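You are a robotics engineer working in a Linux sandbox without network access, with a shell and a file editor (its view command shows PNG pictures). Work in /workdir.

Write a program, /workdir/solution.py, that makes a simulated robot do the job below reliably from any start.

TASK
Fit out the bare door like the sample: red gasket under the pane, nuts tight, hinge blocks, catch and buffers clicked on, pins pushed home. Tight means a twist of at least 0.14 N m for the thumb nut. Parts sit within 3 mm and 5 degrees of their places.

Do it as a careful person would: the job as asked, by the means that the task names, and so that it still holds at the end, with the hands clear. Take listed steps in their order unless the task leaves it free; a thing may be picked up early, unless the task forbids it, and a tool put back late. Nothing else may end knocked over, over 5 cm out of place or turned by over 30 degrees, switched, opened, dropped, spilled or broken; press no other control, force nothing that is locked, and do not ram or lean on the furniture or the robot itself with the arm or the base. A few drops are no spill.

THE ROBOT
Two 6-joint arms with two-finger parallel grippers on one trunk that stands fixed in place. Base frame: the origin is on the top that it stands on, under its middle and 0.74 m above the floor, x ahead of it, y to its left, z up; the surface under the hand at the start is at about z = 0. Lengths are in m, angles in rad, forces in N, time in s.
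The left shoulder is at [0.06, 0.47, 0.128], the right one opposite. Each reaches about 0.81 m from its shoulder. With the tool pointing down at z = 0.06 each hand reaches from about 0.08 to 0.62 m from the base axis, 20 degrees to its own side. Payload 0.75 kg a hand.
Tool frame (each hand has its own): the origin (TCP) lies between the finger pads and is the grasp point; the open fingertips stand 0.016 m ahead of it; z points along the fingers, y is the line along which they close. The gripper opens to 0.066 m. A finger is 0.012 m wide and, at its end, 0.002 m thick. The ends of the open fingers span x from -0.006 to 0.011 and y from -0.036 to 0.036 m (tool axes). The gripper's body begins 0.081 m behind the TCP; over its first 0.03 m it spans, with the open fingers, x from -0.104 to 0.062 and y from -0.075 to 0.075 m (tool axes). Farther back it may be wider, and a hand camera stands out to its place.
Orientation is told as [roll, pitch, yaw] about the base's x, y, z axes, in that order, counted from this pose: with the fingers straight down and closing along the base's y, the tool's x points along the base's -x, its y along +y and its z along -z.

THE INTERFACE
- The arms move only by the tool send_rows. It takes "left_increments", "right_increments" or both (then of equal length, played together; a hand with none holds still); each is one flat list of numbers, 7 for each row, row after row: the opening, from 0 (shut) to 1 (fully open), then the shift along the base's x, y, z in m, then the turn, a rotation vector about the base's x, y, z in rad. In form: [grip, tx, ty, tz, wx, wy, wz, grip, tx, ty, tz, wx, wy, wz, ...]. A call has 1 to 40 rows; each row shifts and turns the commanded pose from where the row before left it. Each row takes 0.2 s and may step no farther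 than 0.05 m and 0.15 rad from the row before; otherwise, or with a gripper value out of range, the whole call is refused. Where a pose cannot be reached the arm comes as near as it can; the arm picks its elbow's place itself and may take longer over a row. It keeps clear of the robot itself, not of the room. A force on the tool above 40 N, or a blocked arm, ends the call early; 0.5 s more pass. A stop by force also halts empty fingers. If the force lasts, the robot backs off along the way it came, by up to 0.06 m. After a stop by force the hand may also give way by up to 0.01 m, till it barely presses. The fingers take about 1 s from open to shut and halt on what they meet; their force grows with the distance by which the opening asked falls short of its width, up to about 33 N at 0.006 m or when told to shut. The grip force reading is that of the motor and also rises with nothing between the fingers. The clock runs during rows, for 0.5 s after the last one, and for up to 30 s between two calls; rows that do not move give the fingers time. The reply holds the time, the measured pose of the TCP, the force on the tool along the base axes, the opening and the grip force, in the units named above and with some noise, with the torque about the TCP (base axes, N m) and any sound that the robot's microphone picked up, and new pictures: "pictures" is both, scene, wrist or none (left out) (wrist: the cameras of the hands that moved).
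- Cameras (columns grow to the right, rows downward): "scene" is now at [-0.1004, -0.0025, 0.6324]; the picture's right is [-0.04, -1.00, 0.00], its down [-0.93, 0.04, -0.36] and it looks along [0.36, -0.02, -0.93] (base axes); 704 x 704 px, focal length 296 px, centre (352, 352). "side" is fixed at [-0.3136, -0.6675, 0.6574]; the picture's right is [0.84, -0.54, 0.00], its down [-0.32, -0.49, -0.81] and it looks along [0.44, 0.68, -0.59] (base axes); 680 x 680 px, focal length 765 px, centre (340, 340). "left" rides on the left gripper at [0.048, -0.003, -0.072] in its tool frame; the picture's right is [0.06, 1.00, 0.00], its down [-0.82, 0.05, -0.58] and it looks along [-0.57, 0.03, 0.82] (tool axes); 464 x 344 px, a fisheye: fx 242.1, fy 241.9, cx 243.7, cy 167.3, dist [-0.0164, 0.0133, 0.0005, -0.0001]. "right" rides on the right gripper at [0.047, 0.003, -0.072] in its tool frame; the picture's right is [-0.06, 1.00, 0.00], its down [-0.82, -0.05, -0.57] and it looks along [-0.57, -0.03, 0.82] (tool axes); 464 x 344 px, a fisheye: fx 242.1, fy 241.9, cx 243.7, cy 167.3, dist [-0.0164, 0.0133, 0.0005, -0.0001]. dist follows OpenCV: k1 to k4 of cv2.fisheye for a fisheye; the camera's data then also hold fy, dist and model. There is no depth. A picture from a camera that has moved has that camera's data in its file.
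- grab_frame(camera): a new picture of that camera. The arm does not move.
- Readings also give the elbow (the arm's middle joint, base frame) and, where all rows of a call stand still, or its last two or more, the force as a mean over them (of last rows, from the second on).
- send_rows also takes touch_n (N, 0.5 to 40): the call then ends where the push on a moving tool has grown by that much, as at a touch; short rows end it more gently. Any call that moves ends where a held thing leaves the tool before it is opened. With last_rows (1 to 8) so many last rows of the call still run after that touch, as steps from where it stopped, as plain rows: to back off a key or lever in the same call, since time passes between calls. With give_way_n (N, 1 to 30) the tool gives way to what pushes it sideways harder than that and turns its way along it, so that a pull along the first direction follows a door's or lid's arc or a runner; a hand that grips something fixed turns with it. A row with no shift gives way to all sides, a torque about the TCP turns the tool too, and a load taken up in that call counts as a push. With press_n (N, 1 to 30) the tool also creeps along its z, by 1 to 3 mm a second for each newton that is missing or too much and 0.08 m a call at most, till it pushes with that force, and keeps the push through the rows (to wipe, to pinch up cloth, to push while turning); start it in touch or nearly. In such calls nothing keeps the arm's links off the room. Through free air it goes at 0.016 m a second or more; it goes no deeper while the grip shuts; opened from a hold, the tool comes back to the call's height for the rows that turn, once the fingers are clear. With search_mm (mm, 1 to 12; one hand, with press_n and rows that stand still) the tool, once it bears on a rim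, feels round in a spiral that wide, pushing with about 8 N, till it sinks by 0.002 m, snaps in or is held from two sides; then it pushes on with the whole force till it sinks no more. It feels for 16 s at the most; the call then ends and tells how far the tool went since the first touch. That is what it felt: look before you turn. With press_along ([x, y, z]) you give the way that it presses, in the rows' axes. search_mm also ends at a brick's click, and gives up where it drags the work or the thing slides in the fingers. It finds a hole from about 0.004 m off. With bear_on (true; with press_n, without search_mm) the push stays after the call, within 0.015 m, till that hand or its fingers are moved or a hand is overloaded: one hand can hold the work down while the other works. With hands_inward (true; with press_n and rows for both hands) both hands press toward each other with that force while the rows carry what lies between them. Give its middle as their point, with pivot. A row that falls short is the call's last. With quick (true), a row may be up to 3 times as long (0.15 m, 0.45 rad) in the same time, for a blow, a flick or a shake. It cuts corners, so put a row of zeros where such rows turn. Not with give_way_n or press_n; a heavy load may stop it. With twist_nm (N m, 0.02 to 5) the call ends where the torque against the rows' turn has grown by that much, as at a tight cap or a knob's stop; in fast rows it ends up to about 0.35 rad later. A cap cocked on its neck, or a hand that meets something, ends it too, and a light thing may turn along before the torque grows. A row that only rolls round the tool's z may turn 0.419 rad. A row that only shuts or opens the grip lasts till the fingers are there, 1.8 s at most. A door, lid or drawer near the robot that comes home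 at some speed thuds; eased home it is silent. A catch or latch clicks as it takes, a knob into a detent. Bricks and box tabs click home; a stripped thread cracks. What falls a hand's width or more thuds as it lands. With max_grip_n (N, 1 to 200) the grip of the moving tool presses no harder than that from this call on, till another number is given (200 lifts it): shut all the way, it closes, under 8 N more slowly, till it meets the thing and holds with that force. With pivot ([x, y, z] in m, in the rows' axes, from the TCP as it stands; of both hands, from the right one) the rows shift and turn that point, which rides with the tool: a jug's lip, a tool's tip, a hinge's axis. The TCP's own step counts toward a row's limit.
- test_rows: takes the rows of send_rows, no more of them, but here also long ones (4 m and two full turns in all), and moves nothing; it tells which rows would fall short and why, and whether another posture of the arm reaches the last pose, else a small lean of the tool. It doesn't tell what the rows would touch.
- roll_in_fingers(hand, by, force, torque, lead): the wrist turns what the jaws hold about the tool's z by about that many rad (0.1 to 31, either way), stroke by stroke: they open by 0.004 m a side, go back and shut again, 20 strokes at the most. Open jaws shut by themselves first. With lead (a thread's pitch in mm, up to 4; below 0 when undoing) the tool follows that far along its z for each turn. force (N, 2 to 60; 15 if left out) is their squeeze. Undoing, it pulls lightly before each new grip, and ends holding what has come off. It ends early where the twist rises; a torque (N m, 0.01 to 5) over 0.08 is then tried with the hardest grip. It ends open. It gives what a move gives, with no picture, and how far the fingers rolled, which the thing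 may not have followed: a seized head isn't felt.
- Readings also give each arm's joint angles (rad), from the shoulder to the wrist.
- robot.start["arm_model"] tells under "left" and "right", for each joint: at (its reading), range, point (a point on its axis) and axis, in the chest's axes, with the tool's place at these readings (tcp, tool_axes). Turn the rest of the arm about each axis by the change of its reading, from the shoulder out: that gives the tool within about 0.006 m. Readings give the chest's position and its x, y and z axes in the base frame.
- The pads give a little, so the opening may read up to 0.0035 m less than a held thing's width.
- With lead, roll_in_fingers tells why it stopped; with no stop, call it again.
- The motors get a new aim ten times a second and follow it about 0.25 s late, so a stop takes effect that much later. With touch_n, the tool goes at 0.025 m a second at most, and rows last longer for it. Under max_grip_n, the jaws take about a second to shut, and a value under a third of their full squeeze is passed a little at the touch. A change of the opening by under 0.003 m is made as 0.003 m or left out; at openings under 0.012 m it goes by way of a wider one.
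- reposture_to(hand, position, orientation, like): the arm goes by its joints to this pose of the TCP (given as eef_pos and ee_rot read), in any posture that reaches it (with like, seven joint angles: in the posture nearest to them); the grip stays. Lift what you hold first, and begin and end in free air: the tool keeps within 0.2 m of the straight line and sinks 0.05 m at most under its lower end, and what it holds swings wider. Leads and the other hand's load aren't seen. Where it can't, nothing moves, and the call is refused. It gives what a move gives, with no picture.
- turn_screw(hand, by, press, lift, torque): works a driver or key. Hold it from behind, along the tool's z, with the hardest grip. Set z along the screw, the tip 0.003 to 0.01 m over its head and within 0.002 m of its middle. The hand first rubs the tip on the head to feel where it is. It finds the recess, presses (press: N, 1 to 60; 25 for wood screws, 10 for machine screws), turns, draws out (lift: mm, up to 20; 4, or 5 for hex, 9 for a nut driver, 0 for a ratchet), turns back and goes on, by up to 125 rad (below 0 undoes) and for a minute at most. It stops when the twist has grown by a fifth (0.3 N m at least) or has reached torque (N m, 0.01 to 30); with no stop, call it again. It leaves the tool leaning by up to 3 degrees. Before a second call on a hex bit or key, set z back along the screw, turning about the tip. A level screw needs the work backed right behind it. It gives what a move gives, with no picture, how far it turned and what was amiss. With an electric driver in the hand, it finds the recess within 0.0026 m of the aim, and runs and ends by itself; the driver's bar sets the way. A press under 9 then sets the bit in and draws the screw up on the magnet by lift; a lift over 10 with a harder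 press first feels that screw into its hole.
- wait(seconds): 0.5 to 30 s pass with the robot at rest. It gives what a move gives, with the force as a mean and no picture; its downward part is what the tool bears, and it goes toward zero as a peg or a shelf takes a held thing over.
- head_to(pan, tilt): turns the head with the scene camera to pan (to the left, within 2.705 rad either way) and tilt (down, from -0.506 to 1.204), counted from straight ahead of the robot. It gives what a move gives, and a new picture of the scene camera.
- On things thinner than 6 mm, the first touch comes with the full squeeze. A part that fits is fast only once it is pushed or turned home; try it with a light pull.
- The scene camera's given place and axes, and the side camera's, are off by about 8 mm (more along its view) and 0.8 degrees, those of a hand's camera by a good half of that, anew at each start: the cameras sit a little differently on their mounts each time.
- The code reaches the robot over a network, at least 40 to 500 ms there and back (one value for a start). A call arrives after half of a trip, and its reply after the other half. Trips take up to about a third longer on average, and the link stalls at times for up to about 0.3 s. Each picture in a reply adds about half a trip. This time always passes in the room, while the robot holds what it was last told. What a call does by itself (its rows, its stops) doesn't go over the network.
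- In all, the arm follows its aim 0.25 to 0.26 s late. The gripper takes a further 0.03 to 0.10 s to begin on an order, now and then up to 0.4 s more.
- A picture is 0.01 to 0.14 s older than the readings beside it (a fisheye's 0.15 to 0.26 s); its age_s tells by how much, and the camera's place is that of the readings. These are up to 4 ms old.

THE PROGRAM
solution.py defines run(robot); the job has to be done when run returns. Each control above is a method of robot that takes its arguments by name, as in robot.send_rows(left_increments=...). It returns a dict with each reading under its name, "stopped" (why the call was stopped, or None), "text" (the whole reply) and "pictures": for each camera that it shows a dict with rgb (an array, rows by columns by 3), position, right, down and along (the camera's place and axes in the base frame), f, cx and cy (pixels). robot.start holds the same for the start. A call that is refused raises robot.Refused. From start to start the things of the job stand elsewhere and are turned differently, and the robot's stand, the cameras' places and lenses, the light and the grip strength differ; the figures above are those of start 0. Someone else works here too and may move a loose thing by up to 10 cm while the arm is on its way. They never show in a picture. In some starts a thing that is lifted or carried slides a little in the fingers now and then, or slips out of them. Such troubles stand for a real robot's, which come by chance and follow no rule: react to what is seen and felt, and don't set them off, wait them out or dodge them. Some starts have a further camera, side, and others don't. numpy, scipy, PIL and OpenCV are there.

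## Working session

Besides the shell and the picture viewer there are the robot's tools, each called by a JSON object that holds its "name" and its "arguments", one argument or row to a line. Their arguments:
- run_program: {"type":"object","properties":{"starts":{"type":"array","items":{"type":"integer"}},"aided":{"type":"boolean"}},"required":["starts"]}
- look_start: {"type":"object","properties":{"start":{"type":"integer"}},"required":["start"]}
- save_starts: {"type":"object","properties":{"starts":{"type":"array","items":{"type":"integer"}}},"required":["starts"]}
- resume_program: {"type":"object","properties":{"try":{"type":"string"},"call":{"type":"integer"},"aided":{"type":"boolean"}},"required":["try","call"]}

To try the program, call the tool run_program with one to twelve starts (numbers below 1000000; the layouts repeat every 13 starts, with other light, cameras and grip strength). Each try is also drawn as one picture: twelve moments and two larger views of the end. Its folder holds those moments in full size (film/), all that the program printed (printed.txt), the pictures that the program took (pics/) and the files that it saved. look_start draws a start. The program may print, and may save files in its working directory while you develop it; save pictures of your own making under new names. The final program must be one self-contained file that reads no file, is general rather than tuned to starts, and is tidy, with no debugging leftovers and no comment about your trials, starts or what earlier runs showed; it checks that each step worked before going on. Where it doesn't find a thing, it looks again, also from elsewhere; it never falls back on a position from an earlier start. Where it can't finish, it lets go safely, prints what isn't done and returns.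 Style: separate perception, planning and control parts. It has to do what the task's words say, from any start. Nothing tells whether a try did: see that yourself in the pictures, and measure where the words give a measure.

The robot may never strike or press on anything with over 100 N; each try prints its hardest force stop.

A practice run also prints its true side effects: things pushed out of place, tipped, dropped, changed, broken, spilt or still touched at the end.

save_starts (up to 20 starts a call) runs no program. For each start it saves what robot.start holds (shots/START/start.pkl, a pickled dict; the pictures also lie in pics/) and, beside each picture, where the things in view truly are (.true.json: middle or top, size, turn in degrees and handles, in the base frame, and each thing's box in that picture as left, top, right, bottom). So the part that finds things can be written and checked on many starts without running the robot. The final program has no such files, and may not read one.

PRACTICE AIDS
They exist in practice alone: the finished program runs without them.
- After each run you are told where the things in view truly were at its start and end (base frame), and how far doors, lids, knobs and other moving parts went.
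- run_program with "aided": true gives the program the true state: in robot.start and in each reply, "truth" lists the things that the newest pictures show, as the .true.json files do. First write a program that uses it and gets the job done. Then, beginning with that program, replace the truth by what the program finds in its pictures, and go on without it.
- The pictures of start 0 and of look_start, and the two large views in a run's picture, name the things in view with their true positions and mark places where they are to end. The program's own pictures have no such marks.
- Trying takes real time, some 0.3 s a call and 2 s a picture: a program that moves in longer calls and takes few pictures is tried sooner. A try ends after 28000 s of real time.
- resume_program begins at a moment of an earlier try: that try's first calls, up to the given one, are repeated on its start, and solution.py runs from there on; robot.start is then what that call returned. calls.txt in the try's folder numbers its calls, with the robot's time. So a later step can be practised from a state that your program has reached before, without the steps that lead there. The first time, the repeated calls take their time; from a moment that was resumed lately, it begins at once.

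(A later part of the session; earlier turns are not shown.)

```bash
cd /workdir && wc -l src/*.py && cat src/65_fitter.py
```

```text
   218 src/10_base.py
   287 src/20_view.py
   124 src/30_calib.py
   177 src/35_parts.py
   257 src/40_plan.py
   299 src/50_control.py
   173 src/60_skills.py
   530 src/65_fitter.py
   133 src/70_job.py
  2198 total


# ======================================================================================================
# Control: handling the parts
# ======================================================================================================

class Lost(Trouble):
    """A part is not where it should be. If it has strayed, `part` tells about where to look for it."""

    def __init__(self, message, part=None):
        super().__init__(message)
        self.part = part


class Handler:
    """Picks parts up, watches them in the hand and sets them down."""

    # Offsets, along and across, at which a part is tried on its guides, one after the other.
    TRIALS = [(0, 0)] * 3 + [(radius * np.cos(angle), radius * np.sin(angle))
                             for radius, count in ((0.0011, 6), (0.002, 7))
                             for angle in 2 * np.pi * 0.43 * np.arange(count)]

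    def __init__(self, rig, lookout):
        self.rig, self.lookout, self.calibration = rig, lookout, rig.calibration
        self.stand = lookout.bench.stand
        self.failed = []        # tool poses at which no part came into the hand
        self.origin = None      # the held part as it lay on level ground

    def close_in(self, arm, part):
        """Bring the open hand over a part, following it if it is moved. Gives the part and the grasp."""
        kind = part.kind
        for _ in range(4):
            arm.opening, place = FULL_OPENING, part.pose[:3, 3]
            plan = plan_grasp(arm, self.stand, part, self.failed, height=0.11)
            view = arm.look(*plan[1]) if plan else None
            part = view and self.lookout.recognise(arm, view, part)
            if not part:
                view, part = self.lookout.look_for(arm, kind, place)
            if not part:
                raise Lost(f"the {kind.name} is not where it was seen")
            plan = plan_grasp(arm, self.stand, part, self.failed, view)
            if not plan:
                raise Trouble(f"the {kind.name} is out of the {arm.side} hand's reach")
            grasp, route = plan
            note('  grasp turn %.0f lean %.1f at %.0f %.0f crowd %.2f' % (np.degrees(grasp.turn), grasp.lean, grasp.along * 1e3, grasp.across * 1e3, crowding(view, self.calibration.door, part, grasp)), len(route))  #DEV
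            arm.opening = grasp.opening
            above = raised(part.pose @ grasp.tool, max(kind.size[2] - kind.tips + 0.012, 0.025))
            found = self.lookout.locate(arm, arm.look(*route, above), part)
            if found:
                return found, grasp
        raise Lost(f"the {kind.name} cannot be made out")

    def take(self, arm, part):
        self.rig.other(arm).park()
        self.rig.robot.tag = 'take ' + part.kind.name; note('TAKE', arm.side, part.kind.name, part.pose[:3, 3] * 1e3)  #DEV
        part, grasp = self.close_in(arm, part)
        kind, goal = part.kind, raised(part.pose @ grasp.tool, arm.overhang)
        astray = part.propped or part.ground == "steel"
        self.failed.append(goal)
        arm.aim(goal, FINGERTIPS, (0.018 if astray else 0.005) * UP)
        if not arm.descend(FINGERTIPS, goal):
            raise Lost(f"the fingers are held up above the {kind.name}", part)
        arm.grip(0)
        note('  gripped w %.1f' % (arm.width * 1e3), 'miss', arm.miss(goal) * 1e3, 'F', arm.force)  #DEV
        planned = inverse(replace(grasp, skew=0).tool)
        arm.held = nudged(planned, gap(planned, inverse(arm.pose) @ part.pose) * [1, 0, 1, 0, 1, 0])
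        if kind.round:
            arm.held = arm.held @ flat(0, 0, 0, grasp.turn)
        if not self.origin or not (astray or (kind in SHEETS and not grasp.final)):
            self.origin = replace(part, pose=arm.pose @ arm.held)
        arm.grasp = grasp
        self.lookout.bench.forget(part)
        self.check_hold(arm, arm.look(raised(arm.pose, 0.015), hover(arm.pose), step=0.02), doubt=4)
        self.failed.pop()

    def check_hold(self, arm, view, doubt=1):
        """See that the part is still in the hand, and how it lies there."""
        def fit(slide, tilt, reaches):
            along_pads = np.abs(arm.held[:3, :3].T)
            spread = np.r_[along_pads @ [slide, 0.0002 * doubt, slide],
                           along_pads @ [tilt if kind is GASKET else 0.005, 0.005 if kind is NUT else tilt, 0.005 * doubt]]
            return fit_pose(view, kind, lying, spread, reaches)

        kind, lying = arm.grasp.kind, arm.pose @ arm.held
        still, slid = fit(0.00025 * doubt, 0.005 * doubt, (4, 3, 2)), fit(0.004, 0.15, (14, 7, 4, 2))
        note('  held', *('| %s %s' % (' '.join(fs(f).split(' ', 4)[:4]), f.values * 1e3 if f else '') for f in (still, slid)), 'w %.1f' % (arm.width * 1e3))  #DEV
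        if arm.width < min(0.6 * arm.grasp.width, arm.grasp.width - 0.004):
            arm.grasp = None
            raise Lost(f"the {kind.name} has left the hand", Part(kind, flat(*lying[:2, 3], 0, yaw_of(lying)), "mat"))
        margin = 0.08
        if on_door(self.calibration.door, lying[:3, 3], 0.03):  # shadows there mislead, and it is as pale as the catch
            margin = np.inf if kind is CATCH else 0.3
        if slid and slid.share > 0.8 and (not still or still.surprise > 25 or slid.share > still.share + margin):
            note('  SLID')  #DEV
            arm.held = arm.held @ nudged(np.eye(4), slid.values)
        elif still and still.share > 0.8:
            arm.held = arm.held @ nudged(np.eye(4), still.values)

    def goal(self, arm, pose):
        """The tool's pose that has the held part at a pose in the door's frame."""
        return self.calibration.door @ pose @ inverse(arm.held)

    def short_of(self, arm, pose):
        """The held part's place in the frame of its seat."""
        return (inverse(self.calibration.door @ pose) @ arm.pose @ arm.held)[:3, 3]

    def present(self, arm, seat, short):
        """Bring the part to a shift short of its seat, looking at the door and at the part. Gives the seat's pose."""
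        self.rig.robot.tag = 'place ' + seat.kind.name; note('PLACE', arm.side, seat)  #DEV
        for _ in range(3):
            plan = plan_seating(arm, self.stand, self.calibration.door, seat, arm.held)
            if not plan:
                raise Trouble(f"the {arm.side} hand cannot get there")
            pose = seat.pose(plan[0])
            near = pose @ frame(short)
            if self.glance(arm, *plan[1][:-1], hover(self.goal(arm, near))) and self.glance(arm, self.goal(arm, near)):
                return pose
            self.lookout.find_door(arm)
        raise Trouble("the door cannot be made out")

    def glance(self, arm, *goals):
        view = arm.look(*goals, step=0.03 if len(goals) > 1 else 0.015)
        seen = self.lookout.see_door(arm, view)
        self.check_hold(arm, view)
        return seen

    def enter(self, arm, seat, pose):
        """Lower the part onto its guides, trying beside the spot until it goes in."""
        depth = min(0.45 * seat.entry, 0.0035)
        for number, trial in enumerate(self.TRIALS):
            if number % 5 == 1:
                self.calibration.doubt(self.calibration.DOOR, 0.001, 0.01)
                self.glance(arm, self.goal(arm, raised(pose, seat.entry + 0.01)))
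            if number == 2 and seat.kind not in (GASKET, PANE):
                self.feel_guides(arm, seat, pose)
            foot, rim = arm.held[:3, 3], self.goal(arm, pose @ frame((*trial, seat.entry)))
            if number < 3 or number % 5 == 1:
                arm.aim(rim, foot, 0.003 * UP)
            else:
                arm.steer(foot, raised(rim, 0.003))
            entered = arm.sink(foot, raised(rim, -depth))
            note('  enter', np.array(trial) * 1e3, 'at', self.short_of(arm, pose) * 1e3, 'tilt', arm.miss(rim)[3:] * 1e3, 'F', arm.force)  #DEV
            if entered:
                return
        raise Trouble("it does not go in")

    def feel_guides(self, arm, seat, pose):
        """Set the part down on top of its guides, well beside the spot, to learn how low it truly hangs."""
        foot = arm.held[:3, 3]
        top = self.goal(arm, frame((0, -0.0045 * np.sign(seat.place[1] + 1e-6), seat.entry)) @ pose)
        arm.move(raised(arm.pose, 0.012), step=0.006)
        arm.aim(top, foot, 0.008 * UP)
        if not arm.sink(foot, raised(top, -0.005)):
            error = self.short_of(arm, pose)[2] + 0.0005 - seat.entry
            note('  FELT error %.1f' % (error * 1e3))  #DEV
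            arm.held = arm.held @ frame((0, 0, -error))
        arm.move(raised(arm.pose, 0.006), step=0.006)

    def lower(self, arm, pose):
        """Lower the part until it rests."""
        for _ in range(8):
            height = self.short_of(arm, pose)[2]
            arm.move(self.goal(arm, raised(pose, max(height - 0.007, -0.002))), step=0.003)
            note('  lower', self.short_of(arm, pose) * 1e3, 'F', arm.force)  #DEV
            now = self.short_of(arm, pose)[2]
            if now < 0 or (height - now < 0.001 and (height < 0.004 or arm.force[2] > 8)):
                return

    @staticmethod
    def release(arm, spare=0.008):
        opening, arm.grasp = arm.grasp.width + spare, None
        arm.grip(opening)

    def look_over(self, arm, seat):
        """Bring the empty hand to above a seat, and look down at the door."""
        here, door = arm.pose, self.calibration.door
        route = [raised(here, 0.02)] * int(here[2, 3] < 0.07) + [arm.lifted(0.09)]
        if length(apply(door, seat.place)[:2] - here[:2, 3]) > 0.06:
            plan = plan_seating(arm, self.stand, door, seat, inverse(Grasp(seat.kind).tool))
            if not plan:
                raise Trouble(f"the {arm.side} hand cannot get there")
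            arm.move(*plan[1])
            route = [arm.lifted(0.09)]
        return self.lookout.look_at_door(arm, *route, step=0.012)

    def pass_on(self, arm, taker):
        """Lay the part on the pane for the taker. Gives it as it lies there."""
        kind = arm.grasp.kind
        seat = passing_seat(kind, self.calibration.door, arm, taker)
        self.lower(arm, self.present(arm, seat, (0, 0, 0.026)))
        lying = arm.pose @ arm.held
        self.release(arm, 0.01)
        arm.move(raised(arm.pose, 0.02), hover(arm.pose), step=0.012)
        return Part(kind, flat(*lying[:2, 3], 0, yaw_of(lying)) @ kind.lying_on("green"), "green")

    def put_back(self, arm):
        """Lay the part down where it was taken from. Gives it as it lies there."""
        goal = self.origin.pose @ inverse(arm.held)
        route = plan_route(arm, self.stand, goal, arm.opening)
        if route:
            arm.move(*route, raised(goal, 0.015))
            arm.aim(goal, FINGERTIPS, 0.005 * UP)
        else:
            goal = raised(arm.pose, -(arm.pose @ arm.held)[2, 3])
        arm.sink(FINGERTIPS, raised(goal, 0.001))
        self.release(arm)
        arm.move(raised(arm.pose, 0.02), hover(arm.pose), step=0.012)
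        return self.origin


# ======================================================================================================
# Control: fitting the parts
#
# Each way of fitting has two steps: put, which leaves the held part on its seat, and finish, which makes
# it fast and checks it, and may be repeated.
# ======================================================================================================

class Laying(Handler):
    """The gasket, the pane and the glazing bars."""

    def put(self, arm, seat):
        pose = self.present(arm, seat, (0, 0, max(seat.entry + 0.007, STUD_Z + 0.006 - seat.place[2])))
        self.calibration.window_open = False
        self.enter(arm, seat, pose)
        self.lower(arm, pose)
        self.release(arm)

    def finish(self, arm, seat):
        view = self.look_over(arm, seat)
        for again in (False, True):
            if again:
                view = self.lookout.look_at_door(arm, self.lookout.over_door(arm, 0, 0.03, 0.1, -0.7))
            pose = self.calibration.door @ seat.pose()
            fit = fit_pose(view, seat.kind, pose, [0.002, 0.002, 0.002, 0.03, 0.03, 0.03], (8, 4, 2))
            note('  SEATED', fs(fit), fit.values * 1e3 if fit else '')  #DEV
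            if fit and fit.share > 0.55 and np.all(np.abs(fit.values) < [0.0027, 0.0027, 0.003, 0.08, 0.04, 0.05]):
                return
        pose = pose @ nudged(np.eye(4), fit.values if fit else np.zeros(6))
        raise Lost("it does not lie in its place", Part(seat.kind, pose, "steel", propped=True))


class Clicking(Handler):
    """The hinge blocks, the catch and the buffers."""

    def snaps(self, arm, forces):
        """Press down, harder each time, until a snap is heard."""
        for force in forces:
            if self.rig.heard("snap"):
                break
            arm.press(force)
            note('  press', force, 'z %.1f' % (1e3 * arm.pose[2, 3]), 'F', arm.force)  #DEV
        arm.press(1)
        return self.rig.heard("snap")

    def put(self, arm, seat):
        pose = self.present(arm, seat, (0, 0, 0.018))
        self.rig.sounds.clear()
        self.enter(arm, seat, pose)
        self.snaps(arm, (15, 21))
        note('  relaxed', self.short_of(arm, pose) * 1e3, 'F', arm.force)  #DEV
        self.release(arm, 0.007)

    def finish(self, arm, seat):
        """If it has not snapped on yet, press it from above with shut fingers."""
        self.look_over(arm, seat)
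        if not self.rig.heard("snap"):
            top = apply(self.calibration.door @ seat.pose(), (0, 0, seat.kind.size[2] + arm.overhang))
            goal = hand_pose(*top, yaw_of(arm.pose @ FINGERS_DOWN)) @ frame(-FINGERTIPS)
            arm.opening = 0
            arm.move(raised(goal, 0.015), step=0.012)
            snapped = arm.touch(raised(goal, 0.002)) and self.snaps(arm, (21, 27, 33))
            note('  pressed from above', snapped, arm.miss(goal) * 1e3)  #DEV
            arm.move(raised(arm.pose, 0.015), hover(arm.pose), step=0.015)
            if not snapped:
                raise Lost("it does not snap on", Part(seat.kind, self.calibration.door @ seat.pose(), "steel"))


class Screwing(Handler):
    """The thumb nuts. Twists are counted beyond the drag of the wrist and of the thread."""

    TIGHT, AMPLE = 0.14, 0.2    # N m; weak fingers slip before the twist is ample, and then try several times
    TURNS = 6                   # about as many lie between the thread's start and the glazing bar
    OPENING = 0.034

    def __init__(self, rig, lookout):
        super().__init__(rig, lookout)
        self.stroke = None      # the least and the greatest roll of the wrist
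        self.turned, self.drags, self.twists, self.stiff = 0.0, [0.07], [], False

    def put(self, arm, seat):
        self.present(arm, seat, (0, 0, 0.02))
        self.stroke = first, last = plan_stroke(arm, self.stand)
        note('  stroke %.2f %.2f' % (first, last))  #DEV
        if last - first < 1.5:
            raise Trouble("there is no room to turn it")
        arm.roll_to(min(first + 2.6, last), still=1)
        arm.find_axis(first)
        pose = seat.pose(yaw_of(inverse(self.calibration.door) @ arm.pose @ arm.held))
        self.glance(arm, self.goal(arm, raised(pose, 0.02)))
        self.enter(arm, seat, pose)
        if self.short_of(arm, pose)[2] > 0.0058 and arm.force[2] < 5:
            arm.steer(arm.held[:3, 3], self.goal(arm, raised(pose, 0.004)))
        arm.ease_off()
        arm.grasp, self.turned, self.twists, self.stiff = None, 0.0, [], False

    @property
    def tight(self):
        best = max(self.twists, default=0)
        return best > self.AMPLE or len(self.twists) >= (3 if best > 1.2 * self.TIGHT else 5)

    def finish(self, arm, seat):
        """Run the nut down its stud, stroke by stroke, and tighten it."""
        def say(text): note('  ', text, (inverse(self.calibration.door @ seat.pose()) @ arm.pose @ frame((0, 0, TIP)))[:3, 3] * 1e3 - [0, 0, arm.overhang * 1e3], 'lean', arm.pose[:2, 2] * 1e3, 'roll %.2f' % arm.roll, 'F', arm.force, 'Tz %.3f' % arm.torque[2], 'w %.1f' % (arm.width * 1e3))  #DEV
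        say('rests')  #DEV
        if not self.grips(arm) and self.height(arm, seat) is None:
            raise Lost("it is not on its stud", Part(NUT, self.calibration.door @ seat.pose(), "steel"))
        first, last = self.stroke
        for _ in range(int(2 * np.pi * (self.TURNS + 2) / (last - first)) + 7):
            if self.tight:
                break
            if not self.grips(arm):
                self.grip_anew(arm, seat, first)
                say('regripped')  #DEV
            if not self.stiff:
                self.stiff = bool(arm.roll_to(last, 0.2, twist_nm=0.1)["stopped"])
                say('stopped' if self.stiff else 'turned')  #DEV
                self.drags += [arm.torque[2]] * (not self.stiff)
            if self.stiff and arm.roll < last - 0.5:
                self.tighten(arm)
            self.turned += arm.roll - first
            self.let_go(arm, seat)
        else:
            raise Trouble("it does not get tight")
        height = self.height(arm, seat)
        note('  SEATED turns %.2f' % (self.turned / 2 / np.pi), 'twists', np.array(self.twists) * 1e3)  #DEV
        if self.turned < 2 * np.pi * (self.TURNS - 0.7) and (height is None or height > 0.0025):
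            self.twists = []
            raise Trouble("it jams before it is down")
        if max(self.twists) < self.TIGHT:
            print(f"The {seat} slips in the fingers at {max(self.twists):.2f} N m.")

    @staticmethod
    def grips(arm):
        return arm.opening == 0 and arm.width > 0.6 * NUT.size[0]

    def height(self, arm, seat):
        """Look from above how high the nut stands over the glazing bar. None if it is not on its stud."""
        arm.opening = self.OPENING
        view = self.look_over(arm, seat)
        for again in (False, True):
            if again:
                view = self.lookout.look_at_door(arm, hover(arm.pose @ flat(0.015, 0), 0.11))
            pose = raised(self.calibration.door @ seat.pose(), 0.002)
            fit = fit_pose(view, NUT, pose, [3e-4, 3e-4, 0.004, 0.005, 0.005, 0], (8, 4, 2))
            note('  nut height', fs(fit), fit.values * 1e3 + [0, 0, 2, 0, 0, 0] if fit else '')  #DEV
            if fit and fit.share > 0.5:
                return 0.002 + fit.values[2]
        return None

    def tips_over_bar(self, arm, seat, height, point):
        """The upright pose that has a point of the tool on the stud's axis, at a height over the glazing bar."""
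        place = apply(self.calibration.door, seat.place) + UP * (height + arm.overhang)
        return hand_pose(*place, yaw_of(arm.pose @ FINGERS_DOWN)) @ frame(-point)

    def let_go(self, arm, seat):
        """Open the fingers and lift them well off the glazing bar; first off the nut if they have slipped from it."""
        arm.ease_off()
        if not self.grips(arm):
            arm.move(raised(arm.pose, 0.02), step=0.008)
        arm.grip(self.OPENING)
        rise = arm.miss(self.tips_over_bar(arm, seat, 0.011, TIP * UP))[2]
        if rise > 0.003:
            arm.steer(TIP * UP, raised(arm.pose, rise))

    def grip_anew(self, arm, seat, roll):
        """Roll back, and shut the fingers round the nut again, wherever the door has crept.

        To spin it, it is taken on the wrist's axis; to tighten it, deep in the middle of the pads."""
        self.calibration.doubt(self.calibration.DOOR, 0.001, 0.01)
        if not self.lookout.see_door(arm, arm.view(arm.roll_to(roll, still=2, pictures="wrist"))):
            self.look_over(arm, seat)
        point, height = (FINGERTIPS, 0.005) if self.stiff else (TIP * UP, 0.0065)
        goal = self.tips_over_bar(arm, seat, height, point)
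        miss = arm.miss(goal, point)
        lean = miss[3:5] - arm.fine_turns(miss[:3], miss[5], point)[1]
        if length(lean) > 0.03 or length(miss[:2]) > 0.006 or miss[2] < -0.02:
            arm.move(raised(arm.pose, max(0.018 + miss[2], 0)), step=0.008)
            arm.aim(goal, point, 0.018 * UP)
            arm.steer(point, raised(goal, 0.016))
        for _ in range(4):
            miss = arm.miss(goal, point)
            note('    centre', miss * 1e3)  #DEV
            if length(miss[:2]) < 0.0009 and abs(miss[2]) < 0.0025:
                break
            arm.steer(point, raised(goal, -miss[2] * (abs(miss[2]) < 0.0025)))
        arm.grip(0)
        if not self.grips(arm):
            raise Trouble("the fingers miss it")

    def tighten(self, arm):
        """Turn on in small steps, until the twist is ample or the fingers have slipped over one of the nut's edges."""
        felt, twist = [], 0.0
        while len(felt) < 17 and twist < self.AMPLE and arm.roll < 2.95 and self.grips(arm):
            arm.roll_to(arm.roll + 0.04, still=1)
            felt.append(arm.torque[2] - np.median(self.drags))
            twist = max(twist, np.sum(felt[-3:]) / 3)
        note('   felt', np.round(np.array(felt) * 1e2).astype(int), 'twist %.3f' % twist, 'drag %.3f' % np.median(self.drags), 'w %.1f' % (arm.width * 1e3))  #DEV
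        if twist > 0.09:
            self.twists.append(twist)
        elif self.grips(arm) and not self.twists:
            self.stiff = False


class Pinning(Handler):
    """The hinge pins. The other hand holds the loose door down while a pin is pushed."""

    def __init__(self, rig, lookout):
        super().__init__(rig, lookout)
        self.shortfall = 0.0    # how far the pin has still to go
        self.trials = cycle(self.TRIALS[2:])

    @staticmethod
    def bears(arm):
        return arm.pose[2, 3] < 0.07 and arm.force[2] > 10

    def hold_door(self, arm, seat):
        """Press the door down by its other hinge block, unless the hand does so already."""
        for force in (18, 15, 12):
            if self.bears(arm):
                break
            door = self.calibration.door
            plan = plan_hold(arm, self.stand, door, seat)
            if not plan:
                break
            arm.opening = 0
            self.lookout.see_door(arm, arm.look(*plan[1], raised(plan[0], 0.02)))
            goal = raised(self.calibration.door @ inverse(door) @ plan[0], arm.overhang)
            arm.move(raised(goal, 0.005), step=0.008)
            arm.press(force, rows=12, bear_on=True)
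            note('  helper miss', arm.miss(goal) * 1e3, 'F', arm.force, 'joints', arm.joints)  #DEV
        if not self.bears(arm):
            raise Trouble("no hand can hold the door down")

    def free_door(self, arm):
        if self.bears(arm):
            arm.press(1)
            arm.move(raised(arm.pose @ frame((0, 0, -0.02)), 0.01), step=0.012)
        arm.park()

    def shove(self, arm, along, forces, distance):
        """Push along a line with one force after the other, until the hand has gone the distance or is barred."""
        start, back, steered = arm.pose, arm.STILL, arm.STILL
        for number, force in enumerate(forces):
            arm.press(force, along, 10, back)
            steered, miss = steered + back, arm.miss(start, FINGERTIPS)
            gone = -miss[:3] @ along
            back = np.r_[miss[:3] + gone * along, 0, 0, miss[5]]
            note('  shove', force, 'gone %.1f' % (1e3 * gone), miss[:3] * -1e3, 'F', arm.force, 'helper', self.rig.other(arm).force, 'turn', miss[3:] * -1e3)  #DEV
            if gone > distance or (number and gone < 0.0015):
                break
        arm.press(1, along, aside=-steered)

    def put(self, arm, seat):
        """Find the hole with the pin's tip, and push the pin in as far as the fingers let it."""
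        pose = self.present(arm, seat, (-seat.entry - 0.006, 0, 0))
        for trial in ((0, 0), next(self.trials), next(self.trials)):
            self.hold_door(self.rig.other(arm), seat)
            self.glance(arm, arm.pose)
            tip, along = apply(arm.held, (PIN_TIP, 0, PIN.size[2] / 2)), (self.calibration.door @ pose)[:3, 0]
            rim = self.goal(arm, pose @ frame((-seat.entry, *trial)))
            arm.aim(rim, tip, -0.004 * along)
            for depth in (-0.002, -0.001, 0.004):
                arm.steer(tip, frame(depth * along) @ rim)
                note('  pin at', depth * 1e3, -arm.miss(rim, tip) @ np.kron(np.eye(2), (self.calibration.door @ pose)[:3, :3]) * 1e3, 'F', arm.force)  #DEV
            self.shove(arm, along, (7, 9, 11, 13, 14, 15), 0.017 + arm.miss(rim, tip)[:3] @ along)
            self.calibration.doubt(self.calibration.DOOR, 0.003, 0.02)
            seen = self.glance(arm, arm.pose)
            self.shortfall = -self.short_of(arm, pose)[0]
            note('  pin short', self.short_of(arm, pose) * 1e3, seen)  #DEV
            if self.shortfall < seat.entry - (0.009 if seen else 0.016):
                self.release(arm)
                return
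            arm.move(self.goal(arm, pose @ flat(-seat.entry - 0.007, 0)), step=0.004)
        self.free_door(self.rig.other(arm))     # the pin may have turned in the fingers, so it is taken anew
        raise Lost("it does not go in", self.pass_on(arm, arm))

    def finish(self, arm, seat):
        """Push the pin home, harder each time, until it is seen to be there."""
        for forces in ((9, 13), (12, 15), (15, 18)):
            self.push(arm, seat, forces)
            self.shortfall = self.measure(arm, seat)
            if self.shortfall < 0.002:
                return
        raise Trouble("it does not go home")

    def push(self, arm, seat, forces):
        """Push the pin from behind its head with shut fingers. The hand stays low, under the other one."""
        def behind():
            pose = self.calibration.door @ seat.pose() @ flat(-0.036 - self.shortfall, 0, arm.overhang)
            return pose @ Grasp(PIN).tool

        helper, along = self.rig.other(arm), (self.calibration.door @ seat.pose())[:3, 0]
        arm.move(raised(arm.pose, 0.018), step=0.009)
        arm.opening = 0
        arm.move(*[hover(behind())] * (not self.bears(helper)), raised(behind(), 0.018), step=0.02)
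        self.hold_door(helper, seat)
        arm.aim(behind(), FINGERTIPS, 0.005 * UP)
        arm.steer(FINGERTIPS, behind())
        note('  behind', arm.miss(behind()) * 1e3, 'F', arm.force)  #DEV
        self.shove(arm, along, forces, self.shortfall + 0.01)
        back = frame(-0.005 * along) @ arm.pose
        arm.move(back, raised(back, 0.02), step=0.008)
        self.free_door(helper)

    def measure(self, arm, seat):
        """How far the pin has still to go."""
        self.look_over(arm, seat)
        arm.opening = FULL_OPENING
        for again in (False, True):
            if again:
                self.lookout.find_door(arm)
            plan = plan_pin_view(arm, self.stand, self.calibration.door, seat)
            if not plan:
                raise Trouble("it cannot be looked at")
            view = self.lookout.look_at_door(arm, *plan[1], plan[0])
            shortfall = pin_shortfall(view, self.calibration.door @ seat.pose())
            note('  SEATED shortfall %.1f' % (shortfall * 1e3 if shortfall is not None else np.nan))  #DEV
            if shortfall is not None:
                return shortfall
        raise Lost("it is not in its block", Part(PIN, self.calibration.door @ seat.pose(), "steel"))
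```

```bash
cd /workdir && cat src/70_job.py src/10_base.py; cat /tmp/ed.py
```

```text
# ======================================================================================================
# The job
# ======================================================================================================

class Job:
    """Goes through the seats in their order, and tries again where a step fails."""

    TRIES = 14
    SKILLS = {GASKET: Laying, PANE: Laying, BAR: Laying, NUT: Screwing,
              BLOCK: Clicking, CATCH: Clicking, BUFFER: Clicking, PIN: Pinning}

    def __init__(self, rig):
        self.rig, self.calibration = rig, rig.calibration
        self.lookout = Lookout(rig)
        self.handler = None
        self.wanted = None  # the loose part that is to be taken next, about where it lies
        self.misses = []    # the poses at which parts were looked for in vain

    def nearest_arm(self, place):
        return min(self.rig.arms, key=lambda arm: length(place[:2] - arm.chain.shoulder[:2]))

    def holder(self):
        return next((arm for arm in self.rig.arms if arm.grasp), None)

    def effort(self, arm, part):
        return min(awkwardness(arm, self.handler.stand, part.pose @ grasp.tool) for grasp in grasps_of(part.kind))

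    def taker(self, part):
        """The nearer arm, unless only the other one gets at the part."""
        arm = self.nearest_arm(part.pose[:3, 3])
        other = self.rig.other(arm)
        return other if np.isinf(self.effort(arm, part)) and np.isfinite(self.effort(other, part)) else arm

    def fitter(self, seat):
        """The arm that suits a seat best: the nearer one or, for a pin, the one toward which it is pushed."""
        return self.nearest_arm(apply(self.calibration.door @ seat.pose(), (0.4 * (seat.kind is PIN), 0, 0)))

    def choose(self, kind):
        """The loose part of a kind that is easiest to get at."""
        def missed(part):
            return sum(length((part.pose - pose)[:2, 3]) < 0.03 for pose in self.misses)

        for again in (False, True):
            if again:
                self.lookout.survey()
            parts = [part for part in self.lookout.bench.parts if part.kind is kind and missed(part) < 2]
            if parts:
                return min(parts, key=lambda part: self.effort(self.taker(part), part) + 5 * missed(part))
        return self.lookout.search(kind)

    def fetch(self, seat):
        """Get a part into a hand that can bring it to the seat. Gives that arm."""
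        arm = self.holder()
        if not arm:
            self.wanted = self.wanted or self.choose(seat.kind)
            arm = self.taker(self.wanted)
        for _ in range(4):
            if not arm.grasp:
                self.handler.take(arm, self.wanted)
            self.wanted, fitter = None, self.fitter(seat)
            if (arm.grasp.final and (arm is fitter or seat.kind is not PIN)
                    and plan_seating(arm, self.handler.stand, self.calibration.door, seat, arm.held)):
                return arm
            if seat.kind in SHEETS:
                self.wanted = self.handler.put_back(arm)
                arm = self.taker(self.wanted)
            else:
                self.wanted, arm = self.handler.pass_on(arm, fitter), fitter
        raise Trouble("no hand can bring it there")

    def regroup(self):
        """After a failed step: free and lift the hands, and see what they still hold."""
        for arm in sorted(self.rig.arms, key=lambda arm: -arm.pose[2, 2]):   # a leaning hand may be in the other's way
            here = arm.pose
            if not arm.grasp and arm.opening == 0 and arm.width > 0.003:
                arm.grip(arm.width + 0.01)
            if not arm.grasp and here[2, 3] < CARRY_Z:
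                arm.move(raised(here, 0.02), arm.lifted(0.11), step=0.015)
        arm = self.holder()
        if arm:
            self.wanted = None
            self.handler.check_hold(arm, arm.look(raised(arm.pose, 0.01), arm.lifted(0.1), step=0.015))

    def fit(self, seat):
        self.handler, arm = self.SKILLS[seat.kind](self.rig, self.lookout), None
        self.wanted, self.misses = None, []
        for attempt in range(self.TRIES):
            try:
                if attempt:
                    self.regroup()
                if not arm:
                    if self.holder() and attempt % 3 == 2:
                        self.wanted = self.handler.put_back(self.holder())
                    holder = self.fetch(seat)
                    self.handler.put(holder, seat)
                    arm = holder
                self.handler.finish(arm, seat)
                self.rig.done.append(seat)
                return
            except Trouble as trouble:
                note('TROUBLE', trouble)  #DEV
                print(f"The {seat}: {trouble}.")
                if isinstance(trouble, Lost):
                    self.misses += [self.wanted.pose] if self.wanted and not trouble.part else []
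                    arm, self.wanted = None, trouble.part
                    if not trouble.part:
                        self.lookout.bench.parts = []
        raise Trouble(f"the {seat} could not be fitted")

    def work(self):
        try:
            for seat in SEATS:
                if seat not in self.rig.done:  #DEV
                    self.fit(seat)  #DEV
                continue  #DEV
                self.fit(seat)
        finally:
            if self.holder():
                self.handler.put_back(self.holder())


def run(robot):
    rig = Rig(robot)
    robot.rig = rig  #DEV
    for step in (lambda: Job(rig).work(), *(arm.park for arm in rig.arms)):
        try:
            step()
        except Trouble as trouble:
            print(f"Stopped: {trouble}.")
    missing = [str(seat) for seat in SEATS if seat not in rig.done]
    print("Not done: " + "; ".join(missing) if missing else "The door is fitted out.")
"""Fit out the bare housing door like the sample.

Perception  finds the door and the parts in pictures, and learns from the door's rim and from the
            fingers where each hand and its camera truly are.
Planning    chooses the hand, its turn and a free spot to pass a part over.
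Control     moves the soft arms to true poses, and picks, places, screws and pushes.

Poses are 4 x 4 matrices. The door's frame has x along the door, y toward its hinges and z up from the bench.
"""
from copy import copy
from dataclasses import dataclass, replace
from itertools import cycle, product

import cv2
import numpy as np
from scipy.spatial.transform import Rotation

cv2.setNumThreads(1)

SIDES = ("left", "right")
UP = np.array([0.0, 0.0, 1.0])


class Trouble(Exception):
    """A step did not work out."""


# ======================================================================================================
# Geometry
# ======================================================================================================

def turn_matrix(vector):
    return cv2.Rodrigues(np.asarray(vector, float))[0]


def turn_vector(matrix):
    return Rotation.from_matrix(matrix).as_rotvec()


def frame(place=(0, 0, 0), turn=(0, 0, 0)):
    """A pose from a place and either a rotation vector or a rotation matrix."""
    pose = np.eye(4)
    pose[:3, :3] = turn if np.ndim(turn) == 2 else turn_matrix(turn)
    pose[:3, 3] = place
    return pose


def flat(x, y, z=0.0, yaw=0.0):
    return frame((x, y, z), (0, 0, yaw))


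def inverse(pose):
    return frame(-pose[:3, :3].T @ pose[:3, 3], pose[:3, :3].T)


def apply(pose, points):
    return np.asarray(points) @ pose[:3, :3].T + pose[:3, 3]


def raised(pose, height):
    return frame((0, 0, height)) @ pose


def nudged(pose, twist):
    """The pose shifted and turned about its own origin, along the outer axes."""
    return frame(pose[:3, 3] + twist[:3], turn_matrix(twist[3:]) @ pose[:3, :3])


def gap(start, goal):
    """The twist that nudges start to goal."""
    return np.r_[goal[:3, 3] - start[:3, 3], turn_vector(goal[:3, :3] @ start[:3, :3].T)]


def yaw_of(pose):
    return np.arctan2(pose[1, 0], pose[0, 0])


def wrap(angle, period=2 * np.pi):
    return (angle + period / 2) % period - period / 2


def length(vector):
    return np.linalg.norm(vector, axis=-1)


def unit(vectors):
    return vectors / (length(vectors)[..., None] + 1e-12)


def slopes(function, at, step=1e-6):
    """A function's value and its Jacobian."""
    value = function(at)
    return value, np.stack([(function(at + step * e) - value) / step for e in np.eye(len(at))], 1)


FINGERS_DOWN = frame(turn=np.diag([-1.0, 1.0, -1.0]))


def hand_pose(x, y, z, yaw):
    """Fingers straight down; the camera looks along the heading yaw."""
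    return flat(x, y, z, yaw) @ FINGERS_DOWN


class Chain:
    """The joints of one arm, as its motors read them."""

    MOVING = [0, 1, 3, 4, 5, 6]

    def __init__(self, start, side):
        model, chest = start["arm_model"][side], np.array(start["chest position"])
        self.zero = np.array(model["at"])[self.MOVING]
        self.limits = np.array(model["range"])[self.MOVING].T + [[0.03], [-0.03]]
        self.points = np.array(model["point"])[self.MOVING] + chest
        self.axes = unit(np.array(model["axis"])[self.MOVING])
        axes = Rotation.from_matrix(np.array(model["tool_axes"]).T).as_matrix()
        self.tool = frame(np.array(model["tcp"]) + chest, axes)
        self.shoulder = self.points[1]

    def walk(self, joints):
        """The tool's pose and its Jacobian."""
        turn, shift, points, axes = np.eye(3), np.zeros(3), [], []
        for point, axis, angle in zip(self.points, self.axes, joints - self.zero):
            points.append(turn @ point + shift)
            axes.append(turn @ axis)
            turn = turn @ turn_matrix(axis * angle)
            shift = points[-1] - turn @ point
        pose = frame(shift, turn) @ self.tool
        return pose, np.vstack([np.cross(axes, pose[:3, 3] - np.array(points)).T, np.array(axes).T])

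    def pose(self, joints):
        return self.walk(joints)[0]

    def solve(self, goal, joints):
        """The joints, near the given ones, that bring the tool to the goal or close to it."""
        joints = np.array(joints, float)
        for _ in range(40):
            pose, jacobian = self.walk(joints)
            error = gap(pose, goal)
            if np.abs(error).max() < 1e-6:
                break
            step = np.linalg.solve(jacobian.T @ jacobian + 1e-6 * np.eye(6), jacobian.T @ error)
            joints += step / max(1.0, np.abs(step).max() / 0.4)
            joints[2] = max(joints[2], 0.3)
        return joints


# ======================================================================================================
# What the things look like
# ======================================================================================================

MAT_COLOUR = np.array([0.655, 1, 0.83])
DOOR_HALF = np.array([0.125, 0.07])
WINDOW_HALF = np.array([0.05, 0.02])
FLOOR_Z, RIM_Z, STUD_Z = 0.002, 0.0145, 0.032
TIP = 0.016                 # the fingertips stand this far ahead of the TCP
FULL_OPENING = 0.066

# Straight edges of a finger's outline in the tool frame, y from its inner face: tip, back and ridge.
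FINGER_EDGES = 1e-3 * np.array([[[6.0, -0.3, 19.6], [-3.0, 0.13, 13.3]],
                                [[-3.0, 0.33, 11.4], [-21.6, 5.52, -38.9]],
                                [[8.7, 2.97, 13.2], [15.9, 18.9, -23.2]]])


@dataclass(frozen=True)
class Kind:
    """A kind of part. Its frame lies in the middle of its foot, with x along its length."""
    name: str
    paint: str
    size: tuple
    tips: float             # how far above its foot the fingertips stand when they hold it
    rest: float = 0.0       # the height of its foot on its wooden rack, if it has one
    round: bool = False
    layers: tuple = ((1, 0), (1, 1))    # the scale and the relative height of the sections that show

    @property
    def bodies(self):
        """The corners of the convex bodies that make up its outline."""
        half, height = np.array(self.size[:2]) / 2, self.size[2]
        angles = np.linspace(0, 2 * np.pi, 32, endpoint=False)
        circle = np.c_[np.cos(angles), np.sin(angles)]
        if self is PIN:
            return [np.vstack([np.c_[np.full(32, x), circle * radius + [0, half[1]]] for x in ends])
                    for radius, ends in ((half[1], (-PIN_HEAD / 2, PIN_HEAD / 2)),
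                                         (PIN_SHAFT / 2, (PIN_HEAD / 2, PIN_TIP)))]
        ring = (circle if self.round else np.array([[1, 1], [-1, 1], [-1, -1], [1, -1]])) * half
        return [np.vstack([np.c_[ring * scale, np.full(len(ring), share * height)] for scale, share in self.layers])]

    def lying_on(self, ground):
        """Its height and tilt on a ground of this paint."""
        if ground == "wood":
            return frame((0, 0, self.rest))
        return frame((0, 0, GROUNDS[ground]), (0, PIN_DROOP * (self is PIN), 0))


GROUNDS = {"mat": 0.0, "steel": FLOOR_Z, "green": 0.012}    # heights of the bench, the door's floor and its pane
PIN_HEAD, PIN_TIP = 0.012, 0.044    # a pin's frame lies under the middle of its head, x toward its tip
PIN_DROOP = 0.08                    # the tilt of a pin that lies on a flat ground
PIN_SHAFT, GASKET_WALL = 0.0056, 0.006

GASKET = Kind("gasket", "red", (0.116, 0.052, 0.004), 0.0003, rest=0.016)
PANE = Kind("pane", "green", (0.116, 0.052, 0.006), 0.001, rest=0.016)
BAR = Kind("glazing bar", "blue", (0.104, 0.020, 0.008), 0.002)
NUT = Kind("thumb nut", "brass", (0.020, 0.020, 0.014), 0.004, round=True, layers=((1, 0.95), (1, 1)))
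BLOCK = Kind("hinge block", "black", (0.024, 0.018, 0.033), 0.016)
CATCH = Kind("catch", "white", (0.036, 0.014, 0.018), 0.006)
BUFFER = Kind("buffer", "black", (0.015, 0.015, 0.018), 0.007, round=True, layers=((1, 0), (1, 0.8), (0.8, 1)))
PIN = Kind("hinge pin", "chrome", (0.050, 0.012, 0.012), 0.002, rest=0.014)
KINDS = (GASKET, PANE, BAR, NUT, BLOCK, CATCH, BUFFER, PIN)
SHEETS = (GASKET, PANE, BAR)


@dataclass(eq=False)
class Part:
    """A loose part, and the paint of the ground that it lies on."""
    kind: Kind
    pose: np.ndarray
    ground: str
    propped: bool = False   # it rests on other things, at the height and tilt of its pose
import re
def sub(f, a, b, n=1):
    p=f if f[0]=='/' else '/workdir/src/'+f; s=open(p).read()
    assert s.count(a)==n, (f, a, s.count(a))
    open(p,'w').write(s.replace(a,b))
```

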